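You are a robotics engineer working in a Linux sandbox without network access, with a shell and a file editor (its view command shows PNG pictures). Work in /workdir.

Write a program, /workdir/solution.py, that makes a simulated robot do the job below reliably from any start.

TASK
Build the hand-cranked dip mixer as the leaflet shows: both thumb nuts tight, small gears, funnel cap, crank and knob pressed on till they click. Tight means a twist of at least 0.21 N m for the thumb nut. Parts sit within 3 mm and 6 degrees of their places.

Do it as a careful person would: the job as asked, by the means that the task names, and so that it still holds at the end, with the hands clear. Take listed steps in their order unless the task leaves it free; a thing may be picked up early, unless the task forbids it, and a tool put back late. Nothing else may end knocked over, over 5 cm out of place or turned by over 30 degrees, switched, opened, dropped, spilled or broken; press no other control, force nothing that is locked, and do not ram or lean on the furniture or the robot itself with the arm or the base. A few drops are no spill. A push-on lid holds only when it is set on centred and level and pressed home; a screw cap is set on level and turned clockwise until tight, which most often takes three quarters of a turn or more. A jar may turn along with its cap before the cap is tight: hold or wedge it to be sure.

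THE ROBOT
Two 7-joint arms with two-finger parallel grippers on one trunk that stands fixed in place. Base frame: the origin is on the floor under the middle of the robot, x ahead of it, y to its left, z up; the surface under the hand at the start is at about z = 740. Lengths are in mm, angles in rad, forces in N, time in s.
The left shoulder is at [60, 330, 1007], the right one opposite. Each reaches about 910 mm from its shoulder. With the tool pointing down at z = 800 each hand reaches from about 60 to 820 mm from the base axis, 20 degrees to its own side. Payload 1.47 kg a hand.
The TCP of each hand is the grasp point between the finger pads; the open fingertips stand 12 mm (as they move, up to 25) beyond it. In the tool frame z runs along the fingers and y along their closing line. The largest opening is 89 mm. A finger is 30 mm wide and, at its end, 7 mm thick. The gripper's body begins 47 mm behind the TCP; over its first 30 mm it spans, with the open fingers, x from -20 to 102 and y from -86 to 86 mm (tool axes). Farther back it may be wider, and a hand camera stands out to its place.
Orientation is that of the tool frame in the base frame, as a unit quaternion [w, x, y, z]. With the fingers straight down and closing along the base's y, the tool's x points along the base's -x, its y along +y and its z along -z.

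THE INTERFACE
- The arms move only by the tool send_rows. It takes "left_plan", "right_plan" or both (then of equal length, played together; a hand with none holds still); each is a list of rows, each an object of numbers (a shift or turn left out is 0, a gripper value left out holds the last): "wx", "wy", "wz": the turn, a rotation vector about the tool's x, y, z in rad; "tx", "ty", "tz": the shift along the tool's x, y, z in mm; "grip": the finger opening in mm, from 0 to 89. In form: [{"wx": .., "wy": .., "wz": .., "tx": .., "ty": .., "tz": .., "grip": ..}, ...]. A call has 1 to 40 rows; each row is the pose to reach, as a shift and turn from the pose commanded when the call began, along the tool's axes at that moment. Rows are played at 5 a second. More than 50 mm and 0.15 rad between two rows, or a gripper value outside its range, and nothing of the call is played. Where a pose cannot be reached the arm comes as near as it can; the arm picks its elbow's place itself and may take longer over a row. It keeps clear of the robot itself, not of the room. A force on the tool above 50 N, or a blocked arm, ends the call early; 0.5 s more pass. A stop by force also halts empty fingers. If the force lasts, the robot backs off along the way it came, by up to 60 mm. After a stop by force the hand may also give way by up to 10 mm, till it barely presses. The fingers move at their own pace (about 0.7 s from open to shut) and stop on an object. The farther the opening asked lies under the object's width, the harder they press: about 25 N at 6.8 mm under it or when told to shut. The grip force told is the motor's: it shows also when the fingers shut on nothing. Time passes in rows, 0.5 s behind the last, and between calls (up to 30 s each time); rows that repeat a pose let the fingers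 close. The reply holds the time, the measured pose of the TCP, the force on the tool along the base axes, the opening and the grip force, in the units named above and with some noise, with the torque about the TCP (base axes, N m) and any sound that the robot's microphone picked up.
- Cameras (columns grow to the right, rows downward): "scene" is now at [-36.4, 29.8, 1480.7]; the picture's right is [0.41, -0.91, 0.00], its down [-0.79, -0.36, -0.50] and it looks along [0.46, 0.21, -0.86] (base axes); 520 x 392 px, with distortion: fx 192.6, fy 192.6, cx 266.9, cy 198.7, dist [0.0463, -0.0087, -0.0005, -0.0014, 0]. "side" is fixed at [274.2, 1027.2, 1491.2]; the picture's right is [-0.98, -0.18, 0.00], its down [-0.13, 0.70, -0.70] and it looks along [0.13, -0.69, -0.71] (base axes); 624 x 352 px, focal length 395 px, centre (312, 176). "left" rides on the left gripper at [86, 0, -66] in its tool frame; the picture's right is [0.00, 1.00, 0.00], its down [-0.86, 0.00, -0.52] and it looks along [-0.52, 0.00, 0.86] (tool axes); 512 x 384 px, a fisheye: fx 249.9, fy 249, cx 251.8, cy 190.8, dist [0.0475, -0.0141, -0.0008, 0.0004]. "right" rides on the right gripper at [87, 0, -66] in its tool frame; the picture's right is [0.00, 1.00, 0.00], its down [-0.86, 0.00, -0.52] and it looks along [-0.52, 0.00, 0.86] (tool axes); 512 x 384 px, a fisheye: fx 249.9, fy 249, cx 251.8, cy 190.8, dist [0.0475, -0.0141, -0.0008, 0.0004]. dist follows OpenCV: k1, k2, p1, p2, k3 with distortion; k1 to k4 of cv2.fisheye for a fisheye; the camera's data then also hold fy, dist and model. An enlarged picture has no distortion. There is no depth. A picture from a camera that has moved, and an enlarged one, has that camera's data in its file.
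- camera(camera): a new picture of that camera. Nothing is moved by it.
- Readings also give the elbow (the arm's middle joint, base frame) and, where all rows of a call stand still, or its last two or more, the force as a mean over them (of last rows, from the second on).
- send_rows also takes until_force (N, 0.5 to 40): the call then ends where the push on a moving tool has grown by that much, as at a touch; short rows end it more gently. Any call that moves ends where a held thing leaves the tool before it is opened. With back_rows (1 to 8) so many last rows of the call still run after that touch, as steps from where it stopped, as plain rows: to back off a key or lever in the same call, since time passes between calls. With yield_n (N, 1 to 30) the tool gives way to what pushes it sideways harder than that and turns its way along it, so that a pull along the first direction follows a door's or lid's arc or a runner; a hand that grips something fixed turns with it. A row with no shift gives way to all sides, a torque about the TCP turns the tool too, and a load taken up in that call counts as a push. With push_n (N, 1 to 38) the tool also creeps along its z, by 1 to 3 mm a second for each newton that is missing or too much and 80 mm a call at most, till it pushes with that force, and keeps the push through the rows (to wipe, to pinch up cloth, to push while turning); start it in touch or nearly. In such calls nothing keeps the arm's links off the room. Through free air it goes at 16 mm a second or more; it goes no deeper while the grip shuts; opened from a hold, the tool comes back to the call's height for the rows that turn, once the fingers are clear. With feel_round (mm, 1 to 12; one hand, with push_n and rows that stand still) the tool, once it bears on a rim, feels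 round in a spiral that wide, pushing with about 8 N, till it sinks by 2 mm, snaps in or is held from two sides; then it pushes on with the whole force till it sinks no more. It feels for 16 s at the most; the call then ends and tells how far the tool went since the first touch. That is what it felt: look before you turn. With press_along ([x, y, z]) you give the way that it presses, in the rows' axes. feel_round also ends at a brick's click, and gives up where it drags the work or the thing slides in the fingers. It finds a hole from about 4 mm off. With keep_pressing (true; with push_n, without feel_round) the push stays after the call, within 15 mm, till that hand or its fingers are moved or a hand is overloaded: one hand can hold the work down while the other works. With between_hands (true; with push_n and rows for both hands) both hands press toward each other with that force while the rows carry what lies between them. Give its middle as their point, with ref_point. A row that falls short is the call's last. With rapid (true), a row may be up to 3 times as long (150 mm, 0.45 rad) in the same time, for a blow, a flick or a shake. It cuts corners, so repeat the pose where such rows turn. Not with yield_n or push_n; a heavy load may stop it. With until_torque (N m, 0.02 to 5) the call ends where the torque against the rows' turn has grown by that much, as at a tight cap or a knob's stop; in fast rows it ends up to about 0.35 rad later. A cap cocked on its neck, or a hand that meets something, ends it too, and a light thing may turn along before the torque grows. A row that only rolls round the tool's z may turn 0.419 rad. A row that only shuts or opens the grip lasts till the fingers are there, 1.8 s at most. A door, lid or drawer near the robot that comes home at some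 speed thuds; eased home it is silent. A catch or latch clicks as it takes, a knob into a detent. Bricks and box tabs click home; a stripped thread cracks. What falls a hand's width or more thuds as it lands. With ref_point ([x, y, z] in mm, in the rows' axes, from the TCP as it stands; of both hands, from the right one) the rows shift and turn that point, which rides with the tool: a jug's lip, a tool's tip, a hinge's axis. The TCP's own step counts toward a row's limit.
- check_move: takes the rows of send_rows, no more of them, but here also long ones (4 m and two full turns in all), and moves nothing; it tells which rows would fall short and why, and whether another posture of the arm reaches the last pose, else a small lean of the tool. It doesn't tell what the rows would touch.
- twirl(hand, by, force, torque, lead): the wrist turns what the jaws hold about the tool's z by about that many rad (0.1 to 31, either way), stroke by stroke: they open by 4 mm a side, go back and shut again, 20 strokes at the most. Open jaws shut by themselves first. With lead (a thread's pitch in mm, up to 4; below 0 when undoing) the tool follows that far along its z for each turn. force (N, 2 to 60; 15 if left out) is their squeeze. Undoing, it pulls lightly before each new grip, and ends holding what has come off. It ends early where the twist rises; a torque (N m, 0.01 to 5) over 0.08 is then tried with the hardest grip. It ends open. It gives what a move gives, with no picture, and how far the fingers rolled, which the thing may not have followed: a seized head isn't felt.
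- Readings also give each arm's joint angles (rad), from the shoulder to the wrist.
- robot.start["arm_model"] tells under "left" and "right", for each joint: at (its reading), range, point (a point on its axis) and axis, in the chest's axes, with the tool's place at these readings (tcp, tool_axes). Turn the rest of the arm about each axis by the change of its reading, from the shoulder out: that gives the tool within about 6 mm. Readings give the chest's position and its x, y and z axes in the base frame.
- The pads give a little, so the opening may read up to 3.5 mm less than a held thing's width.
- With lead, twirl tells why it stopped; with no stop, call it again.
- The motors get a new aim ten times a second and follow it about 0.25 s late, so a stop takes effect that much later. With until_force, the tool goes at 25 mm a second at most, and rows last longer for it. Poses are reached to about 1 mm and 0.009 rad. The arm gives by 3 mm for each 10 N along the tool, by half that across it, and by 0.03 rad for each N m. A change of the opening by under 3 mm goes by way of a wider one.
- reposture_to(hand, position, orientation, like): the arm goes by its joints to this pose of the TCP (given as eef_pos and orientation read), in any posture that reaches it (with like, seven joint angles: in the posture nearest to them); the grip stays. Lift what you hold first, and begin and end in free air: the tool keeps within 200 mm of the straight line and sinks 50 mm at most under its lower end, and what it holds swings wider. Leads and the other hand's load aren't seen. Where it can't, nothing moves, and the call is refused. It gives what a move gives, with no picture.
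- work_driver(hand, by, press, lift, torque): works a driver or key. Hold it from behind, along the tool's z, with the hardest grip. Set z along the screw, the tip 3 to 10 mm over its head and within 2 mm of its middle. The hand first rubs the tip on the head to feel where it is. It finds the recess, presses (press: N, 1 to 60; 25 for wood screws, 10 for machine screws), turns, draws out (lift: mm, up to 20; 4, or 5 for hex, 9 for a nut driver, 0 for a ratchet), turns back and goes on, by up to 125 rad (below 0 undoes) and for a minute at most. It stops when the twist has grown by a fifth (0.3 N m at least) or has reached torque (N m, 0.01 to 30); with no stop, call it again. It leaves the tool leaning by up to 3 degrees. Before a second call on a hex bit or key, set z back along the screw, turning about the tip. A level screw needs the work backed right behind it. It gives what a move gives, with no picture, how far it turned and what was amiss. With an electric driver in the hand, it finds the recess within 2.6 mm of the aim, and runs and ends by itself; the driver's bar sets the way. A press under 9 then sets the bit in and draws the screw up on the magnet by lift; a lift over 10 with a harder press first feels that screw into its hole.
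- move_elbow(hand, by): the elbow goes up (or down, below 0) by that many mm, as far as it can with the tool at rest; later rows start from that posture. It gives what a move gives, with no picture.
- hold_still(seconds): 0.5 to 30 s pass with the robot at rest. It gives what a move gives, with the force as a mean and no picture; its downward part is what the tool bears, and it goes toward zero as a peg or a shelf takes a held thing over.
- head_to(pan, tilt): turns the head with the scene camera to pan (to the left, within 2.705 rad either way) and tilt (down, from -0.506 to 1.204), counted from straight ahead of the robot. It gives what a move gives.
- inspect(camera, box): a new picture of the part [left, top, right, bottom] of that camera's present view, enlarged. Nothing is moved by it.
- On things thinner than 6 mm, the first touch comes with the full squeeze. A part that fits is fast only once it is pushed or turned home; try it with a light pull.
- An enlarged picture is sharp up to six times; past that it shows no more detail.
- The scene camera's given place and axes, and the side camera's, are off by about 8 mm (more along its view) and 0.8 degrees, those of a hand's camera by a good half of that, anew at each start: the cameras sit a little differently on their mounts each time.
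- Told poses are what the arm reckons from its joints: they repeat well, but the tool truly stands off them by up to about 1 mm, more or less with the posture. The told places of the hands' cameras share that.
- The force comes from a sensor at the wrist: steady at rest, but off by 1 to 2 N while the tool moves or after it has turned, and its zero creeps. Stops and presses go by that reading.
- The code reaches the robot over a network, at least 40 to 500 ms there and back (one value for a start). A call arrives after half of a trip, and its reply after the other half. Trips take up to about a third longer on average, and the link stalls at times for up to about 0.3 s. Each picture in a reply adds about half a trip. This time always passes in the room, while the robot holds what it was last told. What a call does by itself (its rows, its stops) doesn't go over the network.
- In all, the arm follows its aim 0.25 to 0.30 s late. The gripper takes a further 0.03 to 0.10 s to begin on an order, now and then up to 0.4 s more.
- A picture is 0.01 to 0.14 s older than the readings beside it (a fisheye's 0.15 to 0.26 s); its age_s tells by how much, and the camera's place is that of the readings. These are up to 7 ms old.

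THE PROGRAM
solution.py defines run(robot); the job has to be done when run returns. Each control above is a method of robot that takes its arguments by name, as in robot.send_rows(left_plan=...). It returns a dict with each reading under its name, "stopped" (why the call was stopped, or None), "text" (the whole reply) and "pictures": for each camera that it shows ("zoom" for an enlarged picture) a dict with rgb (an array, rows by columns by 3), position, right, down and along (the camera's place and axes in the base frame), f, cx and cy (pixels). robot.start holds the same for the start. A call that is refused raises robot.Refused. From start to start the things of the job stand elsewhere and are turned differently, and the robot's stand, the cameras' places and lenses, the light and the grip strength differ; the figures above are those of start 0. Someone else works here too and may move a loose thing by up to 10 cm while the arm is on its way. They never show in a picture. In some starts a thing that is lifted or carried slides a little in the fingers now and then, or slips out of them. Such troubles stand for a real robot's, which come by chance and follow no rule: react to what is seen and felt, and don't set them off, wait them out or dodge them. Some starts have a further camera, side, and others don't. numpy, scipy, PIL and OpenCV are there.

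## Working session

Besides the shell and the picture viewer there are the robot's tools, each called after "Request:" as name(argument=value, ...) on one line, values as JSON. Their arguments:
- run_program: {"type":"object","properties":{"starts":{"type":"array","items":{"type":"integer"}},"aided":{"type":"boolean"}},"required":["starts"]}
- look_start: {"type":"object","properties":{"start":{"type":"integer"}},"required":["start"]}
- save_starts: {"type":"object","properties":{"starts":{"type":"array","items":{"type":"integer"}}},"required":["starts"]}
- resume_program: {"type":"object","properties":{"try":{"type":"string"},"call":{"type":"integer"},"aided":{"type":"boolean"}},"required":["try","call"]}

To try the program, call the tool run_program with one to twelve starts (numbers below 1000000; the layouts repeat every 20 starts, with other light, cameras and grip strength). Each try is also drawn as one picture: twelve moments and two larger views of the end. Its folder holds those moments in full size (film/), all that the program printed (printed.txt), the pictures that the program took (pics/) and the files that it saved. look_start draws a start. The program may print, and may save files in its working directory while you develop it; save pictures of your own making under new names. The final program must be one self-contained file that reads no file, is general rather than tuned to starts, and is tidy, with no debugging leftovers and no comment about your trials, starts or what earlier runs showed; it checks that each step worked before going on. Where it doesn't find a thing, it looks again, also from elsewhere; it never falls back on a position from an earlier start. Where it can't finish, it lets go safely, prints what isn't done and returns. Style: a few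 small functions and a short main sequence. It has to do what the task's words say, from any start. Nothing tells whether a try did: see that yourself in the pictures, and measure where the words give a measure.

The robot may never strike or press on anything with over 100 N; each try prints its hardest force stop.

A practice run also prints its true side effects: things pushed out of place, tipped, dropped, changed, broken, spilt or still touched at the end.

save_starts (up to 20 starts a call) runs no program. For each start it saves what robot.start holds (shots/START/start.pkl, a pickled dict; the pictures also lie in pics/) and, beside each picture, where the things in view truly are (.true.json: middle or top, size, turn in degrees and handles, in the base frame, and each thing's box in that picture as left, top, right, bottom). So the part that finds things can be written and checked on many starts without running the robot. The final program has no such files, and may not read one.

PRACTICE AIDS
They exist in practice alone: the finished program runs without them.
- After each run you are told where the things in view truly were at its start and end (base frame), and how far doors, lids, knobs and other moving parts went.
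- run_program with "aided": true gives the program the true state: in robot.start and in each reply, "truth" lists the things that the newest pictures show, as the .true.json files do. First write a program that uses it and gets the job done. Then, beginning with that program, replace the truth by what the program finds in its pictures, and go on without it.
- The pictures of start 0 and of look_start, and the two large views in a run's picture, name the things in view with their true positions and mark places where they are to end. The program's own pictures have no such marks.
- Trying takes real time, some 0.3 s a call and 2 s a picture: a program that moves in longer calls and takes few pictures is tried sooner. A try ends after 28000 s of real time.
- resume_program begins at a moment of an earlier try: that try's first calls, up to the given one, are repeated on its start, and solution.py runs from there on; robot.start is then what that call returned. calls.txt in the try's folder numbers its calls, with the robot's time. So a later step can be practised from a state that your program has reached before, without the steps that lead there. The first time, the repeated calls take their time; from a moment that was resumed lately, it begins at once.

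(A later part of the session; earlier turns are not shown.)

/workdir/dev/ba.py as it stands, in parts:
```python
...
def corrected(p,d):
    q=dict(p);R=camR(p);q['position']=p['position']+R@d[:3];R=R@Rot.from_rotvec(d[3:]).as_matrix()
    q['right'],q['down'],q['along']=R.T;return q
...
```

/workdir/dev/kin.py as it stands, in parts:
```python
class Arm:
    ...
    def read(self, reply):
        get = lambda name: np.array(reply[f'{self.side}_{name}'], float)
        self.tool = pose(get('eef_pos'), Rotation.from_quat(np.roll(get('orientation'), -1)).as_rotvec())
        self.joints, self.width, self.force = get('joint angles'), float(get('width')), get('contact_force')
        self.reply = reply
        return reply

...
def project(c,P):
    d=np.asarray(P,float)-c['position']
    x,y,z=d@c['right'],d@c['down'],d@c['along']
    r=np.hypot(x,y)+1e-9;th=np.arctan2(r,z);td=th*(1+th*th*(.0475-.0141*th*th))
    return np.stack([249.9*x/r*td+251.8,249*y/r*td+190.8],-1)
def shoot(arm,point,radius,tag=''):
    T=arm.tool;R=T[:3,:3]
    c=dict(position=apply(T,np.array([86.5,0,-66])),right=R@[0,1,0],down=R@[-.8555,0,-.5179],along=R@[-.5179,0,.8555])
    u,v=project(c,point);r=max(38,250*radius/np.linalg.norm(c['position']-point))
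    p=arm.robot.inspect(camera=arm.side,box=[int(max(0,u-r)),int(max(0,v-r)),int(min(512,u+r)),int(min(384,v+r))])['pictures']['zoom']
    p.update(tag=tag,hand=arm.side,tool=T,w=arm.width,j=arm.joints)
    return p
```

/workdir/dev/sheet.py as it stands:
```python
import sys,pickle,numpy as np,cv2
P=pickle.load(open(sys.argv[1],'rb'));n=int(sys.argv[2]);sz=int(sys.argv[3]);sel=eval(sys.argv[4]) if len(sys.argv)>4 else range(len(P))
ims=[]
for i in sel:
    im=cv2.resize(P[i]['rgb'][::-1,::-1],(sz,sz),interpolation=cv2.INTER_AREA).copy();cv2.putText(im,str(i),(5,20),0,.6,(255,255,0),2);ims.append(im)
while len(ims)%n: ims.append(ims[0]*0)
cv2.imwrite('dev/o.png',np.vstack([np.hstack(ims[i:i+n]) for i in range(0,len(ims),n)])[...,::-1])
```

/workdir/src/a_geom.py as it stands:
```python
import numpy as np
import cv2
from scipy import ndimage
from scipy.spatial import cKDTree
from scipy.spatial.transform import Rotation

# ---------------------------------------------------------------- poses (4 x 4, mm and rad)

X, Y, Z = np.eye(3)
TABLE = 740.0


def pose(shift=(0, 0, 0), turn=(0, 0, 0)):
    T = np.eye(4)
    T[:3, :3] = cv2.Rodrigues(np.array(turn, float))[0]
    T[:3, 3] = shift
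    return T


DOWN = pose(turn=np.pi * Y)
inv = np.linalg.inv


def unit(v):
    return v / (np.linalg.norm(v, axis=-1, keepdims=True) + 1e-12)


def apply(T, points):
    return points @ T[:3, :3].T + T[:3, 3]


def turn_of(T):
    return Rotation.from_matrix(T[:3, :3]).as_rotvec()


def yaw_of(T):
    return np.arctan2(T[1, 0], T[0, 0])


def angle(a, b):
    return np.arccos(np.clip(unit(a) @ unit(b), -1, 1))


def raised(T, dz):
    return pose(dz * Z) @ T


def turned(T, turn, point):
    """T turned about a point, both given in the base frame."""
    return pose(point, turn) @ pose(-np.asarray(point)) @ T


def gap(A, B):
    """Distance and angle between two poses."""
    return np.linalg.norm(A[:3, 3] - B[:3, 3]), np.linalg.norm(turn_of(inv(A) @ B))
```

Request:
run_program(starts=[12])

```text
start 12: the program ran to its end; ended at 270 s after 158 calls; force stops 0; side effects: none; picture: runs/008_start12/film.png
truly, at the start (base frame, mm): mixer base middle [445.0, 220.0, 813.0], turned -90.0 degrees; bowl ring middle [348.0, 389.0, 747.0], turned -75.0 degrees; dip bowl middle [502.0, 391.0, 775.0], turned -99.0 degrees; gear deck middle [404.0, 548.0, 776.0], turned -164.0 degrees; mixer whisk middle [581.0, -46.0, 785.0], turned 18.0 degrees; mixer whisk middle [536.0, -218.0, 785.0], turned -9.0 degrees; thrust washer middle [435.0, 53.0, 761.0], turned -90.0 degrees; drive gear middle [319.0, 139.0, 768.0], turned 156.0 degrees; spacer sleeve middle [310.0, -246.0, 752.0], turned 50.0 degrees; spacer sleeve middle [351.0, -247.0, 752.0], turned -174.0 degrees; gear cover middle [627.0, 564.0, 765.0], turned -12.0 degrees; feed funnel middle [535.0, -130.0, 811.0], turned -90.0 degrees; small gear middle [256.0, -97.0, 749.0],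 turned -119.0 degrees; small gear middle [338.0, 255.0, 749.0], turned -164.0 degrees; thumb nut middle [455.0, -243.0, 748.0], turned -142.0 degrees; thumb nut middle [325.0, -79.0, 758.0], turned -93.0 degrees
truly, at the end (base frame, mm): mixer base middle [445.0, 220.0, 813.0], turned -90.0 degrees; bowl ring middle [348.0, 389.0, 747.0], turned -75.0 degrees; dip bowl middle [502.0, 391.0, 775.0], turned -99.0 degrees; gear deck middle [404.0, 548.0, 776.0], turned -164.0 degrees; mixer whisk middle [581.0, -46.0, 785.0], turned 18.0 degrees; mixer whisk middle [536.0, -218.0, 785.0], turned -9.0 degrees; thrust washer middle [435.0, 53.0, 761.0], turned -90.0 degrees; drive gear middle [319.0, 139.0, 768.0], turned 156.0 degrees; spacer sleeve middle [310.0, -246.0, 752.0], turned 50.0 degrees; spacer sleeve middle [351.0, -247.0, 752.0], turned -174.0 degrees; gear cover middle [627.0, 564.0, 765.0], turned -12.0 degrees; feed funnel middle [535.0, -130.0, 811.0], turned -90.0 degrees; small gear middle [256.0, -97.0, 749.0], turned -119.0 degrees; small gear middle [338.0, 255.0, 749.0], turned -164.0 degrees; thumb nut middle [455.0, -243.0, 748.0], turned -142.0 degrees; thumb nut middle [325.0, -79.0, 758.0], turned -93.0 degrees
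q err 0.024 None
5.0 s dq 3.79 off [0.42 0.  ] q err 0.067 None
1.1 s dq 0.27 off [0.7 0. ] q err 0.079 None
3.0 s dq 1.90 off [0.55 0.  ] q err 0.030 None
2.9 s dq 1.88 off [0.35 0.  ] q err 0.020 None
5.0 s dq 3.78 off [0.32 0.01] q err 0.016 None
1.0 s dq 0.22 off [0.6  0.01] q err 0.019 None
1.7 s dq 0.81 off [0.64 0.  ] q err 0.028 None
6.1 s dq 4.61 off [0.45 0.01] q err 0.028 None
5.1 s dq 3.81 off [0.64 0.  ] q err 0.012 None
0.9 s dq 0.15 off [0.37 0.  ] q err 0.009 None
3.0 s dq 1.90 off [0.54 0.  ] q err 0.010 None
2.9 s dq 1.83 off [0.55 0.  ] q err 0.007 None
5.0 s dq 3.73 off [0.59 0.  ] q err 0.017 None
2.9 s dq 1.89 off [0.63 0.  ] q err 0.010 None
2.8 s dq 1.77 off [0.1 0. ] q err 0.025 None
4.8 s dq 3.64 off [0.22 0.  ] q err 0.009 None
1.0 s dq 0.15 off [0.55 0.  ] q err 0.011 None
2.9 s dq 1.89 off [0.42 0.  ] q err 0.024 None
2.9 s dq 1.86 off [0.66 0.  ] q err 0.035 None
4.9 s dq 3.72 off [0.28 0.  ] q err 0.016 None
0.9 s dq 0.10 off [0.64 0.  ] q err 0.019 None
1.8 s dq 0.81 off [0.22 0.  ] q err 0.063 None
5.9 s dq 4.60 off [0.61 0.  ] q err 0.026 None
5.5 s dq 4.15 off [0.65 0.  ] q err 0.014 None
2.2 s dq 0.60 off [1.81 0.  ] q err 0.014 None
1.7 s dq 0.12 off [1.09 0.  ] q err 0.017 None
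3.0 s dq 1.91 off [0.5 0. ] q err 0.061 None
2.9 s dq 1.93 off [0.32 0.  ] q err 0.101 None
5.0 s dq 3.80 off [0.69 0.  ] q err 0.021 None
1.0 s dq 0.24 off [0.81 0.  ] q err 0.019 None
1.8 s dq 0.81 off [0.94 0.  ] q err 0.017 None
6.0 s dq 4.60 off [0.27 0.  ] q err 0.086 None
5.1 s dq 3.79 off [0.67 0.  ] q err 0.024 None
1.7 s dq 0.81 off [0.42 0.  ] q err 0.024 None
6.0 s dq 4.61 off [0.52 0.  ] q err 0.080 None
5.0 s dq 3.80 off [0.82 0.  ] q err 0.068 None
1.1 s dq 0.31 off [0.36 0.  ] q err 0.073 None
3.0 s dq 1.89 off [0.36 0.  ] q err 0.024 None
3.0 s dq 1.88 off [0.59 0.01] q err 0.012 None
5.0 s dq 3.78 off [0.14 0.  ] q err 0.005 None
1.3 s dq 0.50 off [0.55 0.  ] q err 0.017 None
3.0 s dq 1.91 off [0.3 0. ] q err 0.012 None
2.9 s dq 1.82 off [0.34 0.  ] q err 0.016 None
4.9 s dq 3.70 off [0.75 0.  ] q err 0.037 None
3.0 s dq 1.87 off [0.75 0.  ] q err 0.021 None
2.8 s dq 1.80 off [0.36 0.  ] q err 0.012 None
5.0 s dq 3.68 off [0.66 0.  ] q err 0.052 None
2.9 s dq 1.89 off [0.24 0.  ] q err 0.019 None
2.9 s dq 1.84 off [0.5  0.01] q err 0.007 None
4.9 s dq 3.74 off [0.55 0.  ] q err 0.016 None
0.9 s dq 0.12 off [0.99 0.  ] q err 0.014 None
1.8 s dq 0.80 off [0.55 0.  ] q err 0.023 None
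6.0 s dq 4.61 off [0.34 0.  ] q err 0.072 None
```

```bash
cd /workdir; d=$(ls -d runs/*|tail -1); echo $d; cut -c1-250 $d/printed.txt | head -60; grep -c . $d/printed.txt; grep -E "refus|no ik" $d/printed.txt; python3 dev/sheet.py $d/P.pkl 4 450 "range(8)"
```

```text
runs/008_start12
1.1 s dq 0.25 off [0.33 0.  ] q err 0.009 None
time_s: 1.1
left_eef_pos: [399.9, 149.9, 1000.3]
left_orientation: [0.001, 0.002, 1.0, 0.0]
left_contact_force: [-0.5, -0.7, -0.2]
left_wrist_torque: [0.11, -0.07, 0.0]
left_width: 88.9
left_grasp_force: 0.0
left_joint angles: [0.496, -0.307, -0.007, 2.258, -0.003, 1.19, -2.656]
left_elbow: [26.0, 349.0, 1301.9]
right_eef_pos: [433.0, -163.3, 1049.8]
right_orientation: [0.001, 0.0, 1.0, 0.0]
right_contact_force: [-0.1, 0.0, -0.3]
right_wrist_torque: [0.01, -0.01, 0.0]
right_width: 88.9
right_grasp_force: 0.1
right_joint angles: [1.489, -0.421, -0.887, 2.044, -0.328, 1.382, -2.431]
right_elbow: [93.0, -422.0, 1288.0]
chest position: [-0.2, 0.1, 1007.2]
chest axes: [[1.0, 0.0, 0.0], [0.0, 1.0, 0.0], [0.0, 0.0, 1.0]]
head pan, tilt: [0.333, 1.037]
5.8 s dq 3.55 off [0.37 0.  ] q err 0.020 None
5.5 s dq 0.07 off [0.84 0.  ] q err 0.033 None
2.7 s dq 1.58 off [0.36 0.  ] q err 0.055 None
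1.8 s dq 0.91 off [0.95 0.01] q err 0.021 None
6.2 s dq 1.18 off [0.14 0.  ] q err 0.002 None
1.9 s dq 0.26 off [0.87 0.  ] q err 0.005 None
1.6 s dq 0.09 off [0.88 0.  ] q err 0.005 None
3.0 s dq 1.90 off [0.33 0.  ] q err 0.013 None
2.9 s dq 1.88 off [0.67 0.  ] q err 0.020 None
5.1 s dq 3.77 off [0.71 0.01] q err 0.059 None
2.9 s dq 1.88 off [0.51 0.  ] q err 0.055 None
2.9 s dq 1.89 off [0.52 0.  ] q err 0.018 None
5.0 s dq 3.77 off [0.22 0.  ] q err 0.032 None
0.9 s dq 0.15 off [0.47 0.  ] q err 0.037 None
3.0 s dq 1.88 off [0.24 0.  ] q err 0.013 None
2.9 s dq 1.84 off [0.2  0.01] q err 0.005 None
5.0 s dq 3.73 off [0.7 0. ] q err 0.047 None
0.9 s dq 0.13 off [0.44 0.  ] q err 0.047 None
1.7 s dq 0.81 off [0.3 0. ] q err 0.055 None
6.0 s dq 4.59 off [0.09 0.01] q err 0.024 None
5.0 s dq 3.79 off [0.42 0.  ] q err 0.067 None
1.1 s dq 0.27 off [0.7 0. ] q err 0.079 None
3.0 s dq 1.90 off [0.55 0.  ] q err 0.030 None
2.9 s dq 1.88 off [0.35 0.  ] q err 0.020 None
5.0 s dq 3.78 off [0.32 0.01] q err 0.016 None
1.0 s dq 0.22 off [0.6  0.01] q err 0.019 None
1.7 s dq 0.81 off [0.64 0.  ] q err 0.028 None
6.1 s dq 4.61 off [0.45 0.01] q err 0.028 None
5.1 s dq 3.81 off [0.64 0.  ] q err 0.012 None
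0.9 s dq 0.15 off [0.37 0.  ] q err 0.009 None
3.0 s dq 1.90 off [0.54 0.  ] q err 0.010 None
2.9 s dq 1.83 off [0.55 0.  ] q err 0.007 None
5.0 s dq 3.73 off [0.59 0.  ] q err 0.017 None
2.9 s dq 1.89 off [0.63 0.  ] q err 0.010 None
2.8 s dq 1.77 off [0.1 0. ] q err 0.025 None
4.8 s dq 3.64 off [0.22 0.  ] q err 0.009 None
1.0 s dq 0.15 off [0.55 0.  ] q err 0.011 None
2.9 s dq 1.89 off [0.42 0.  ] q err 0.024 None
2.9 s dq 1.86 off [0.66 0.  ] q err 0.035 None
94
```

View /workdir/dev/o.png

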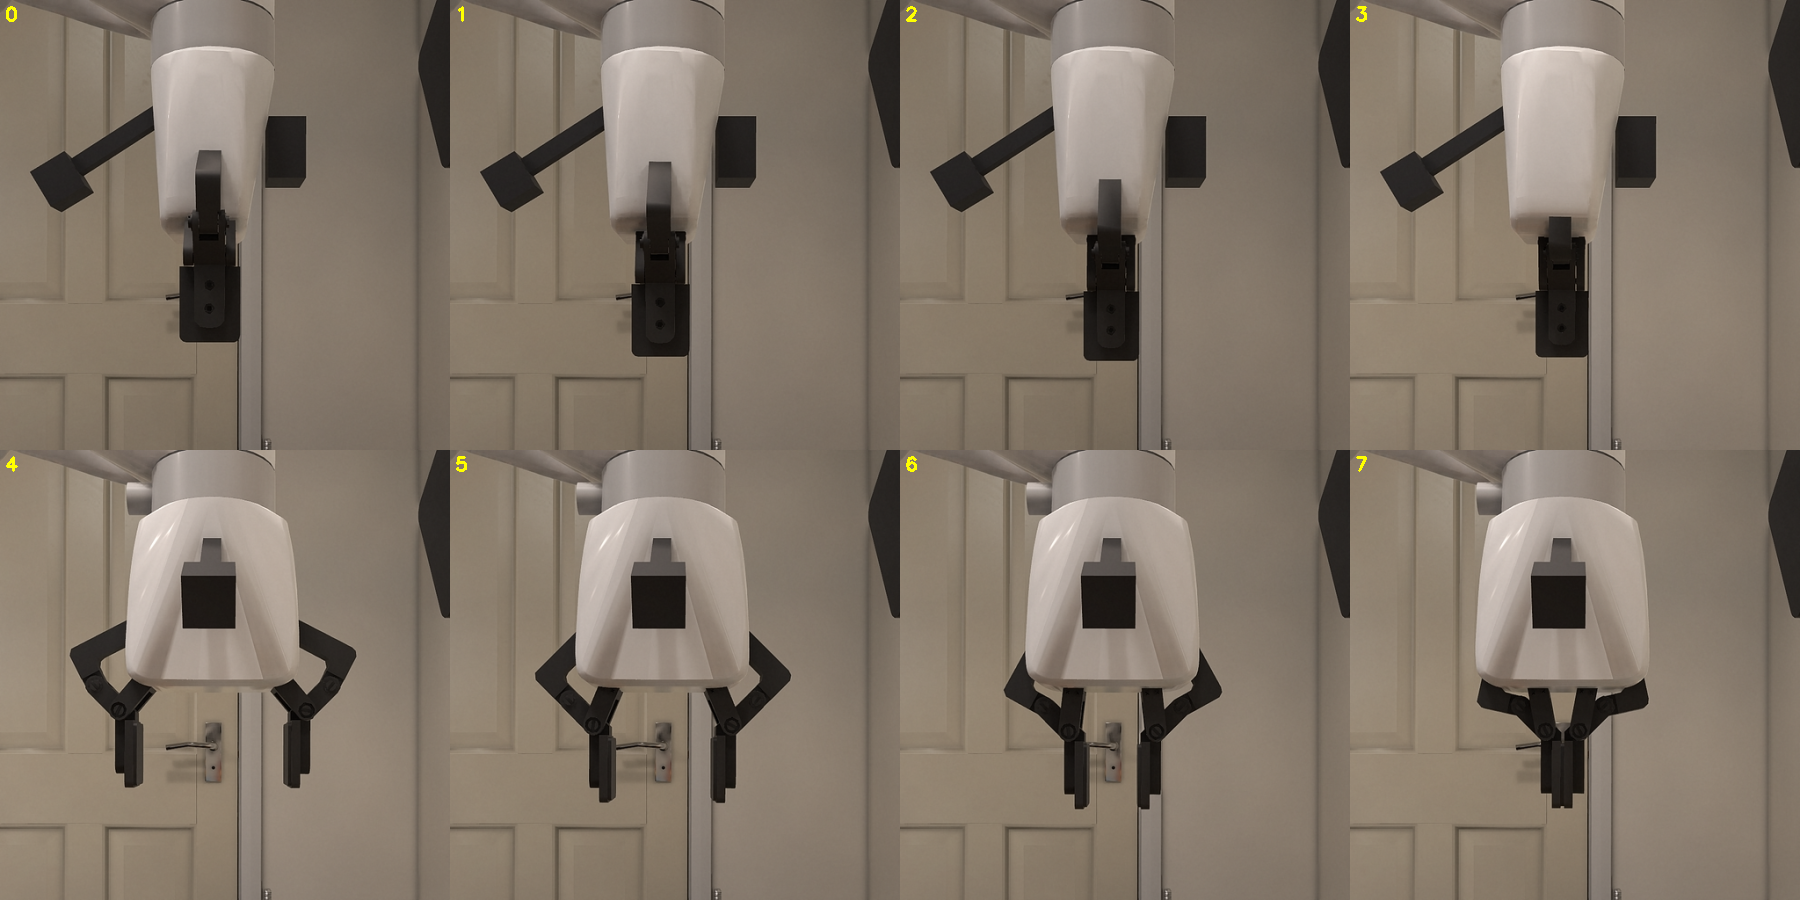

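```bash
cd /workdir; cp runs/008_start12/P.pkl dev/close12.pkl
cat > dev/g.py <<'E'
exec(open('src/a_geom.py').read())
import pickle
from ortho import project
from ba import corrected
cal=pickle.load(open('dev/cal_ba.pkl','rb'))
P=pickle.load(open('dev/close12.pkl','rb'));ims=[]
s=3.
for i in(0,4,5,6,7):
    p=corrected(P[i],cal[12,'right']);U,V=np.meshgrid(np.arange(-110,110,1/s),np.arange(-150,35,1/s))
    if i>4: U,V=U[:,330:],V[:,330:]
    G=np.stack([U,U*0,V],-1) if i<4 else np.stack([U*0,U,V],-1)
    uv=project(p,apply(p['other'],G)).astype(np.float32)
    im=(255*(cv2.remap(p['rgb'],uv[...,0],uv[...,1],cv2.INTER_CUBIC)/255)**.6).astype(np.uint8)
    for k in range(-150,111,10):
        c=(255,0,0) if k%50==0 else (0,120,255)
        x=int((k-U[0,0])*s);y=int((k+150)*s)
        if 0<=x<im.shape[1]: im[::3,x]=c
        if y<im.shape[0]: im[y,::3]=c
    ims.append(im);print(p['ow'])
cv2.imwrite('dev/o.png',np.vstack([np.hstack(ims[:2]),np.hstack(ims[2:]+[ims[2]*0])])[...,::-1])
E
python3 dev/g.py
```

```text
88.9
88.9
60.1
30.0
0.0
```

View /workdir/dev/o.png

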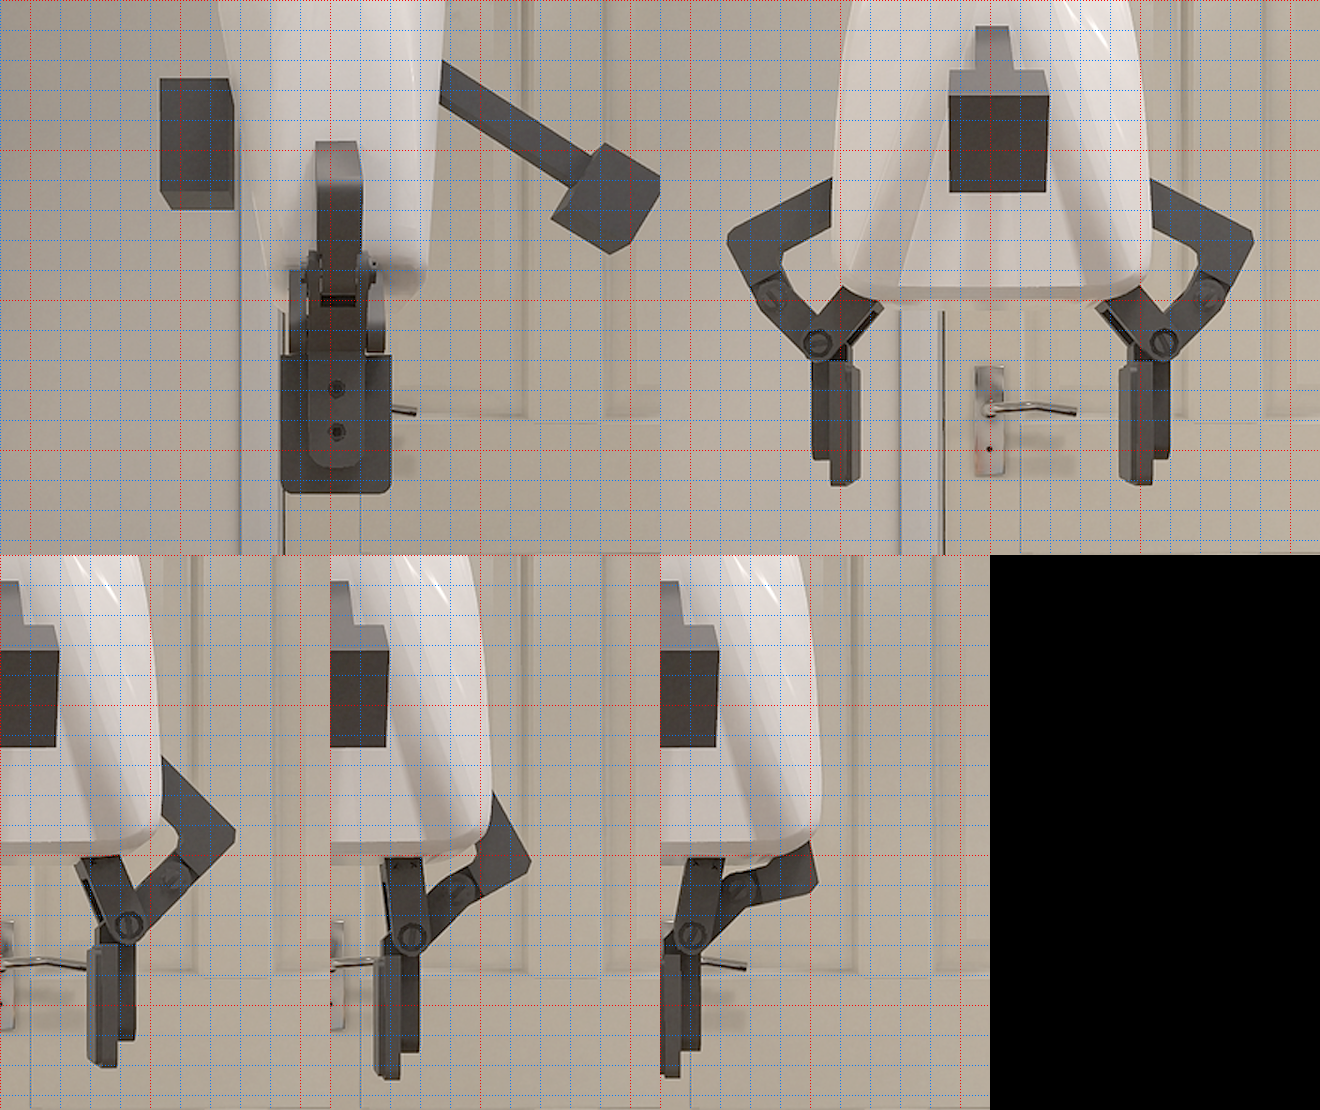

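```bash
cd /workdir; python3 dev/sheet.py dev/close12.pkl 4 480 "[8,11,14,17,20,23,24,26,29,32,35,36]"; cp dev/o.png dev/o1.png;  python3 dev/sheet.py dev/close12.pkl 4 480 "[38,41,43,44,46,47,49,50,53,55,59,61]"; cp dev/o.png dev/o2.png
```

```text
(no output)
```

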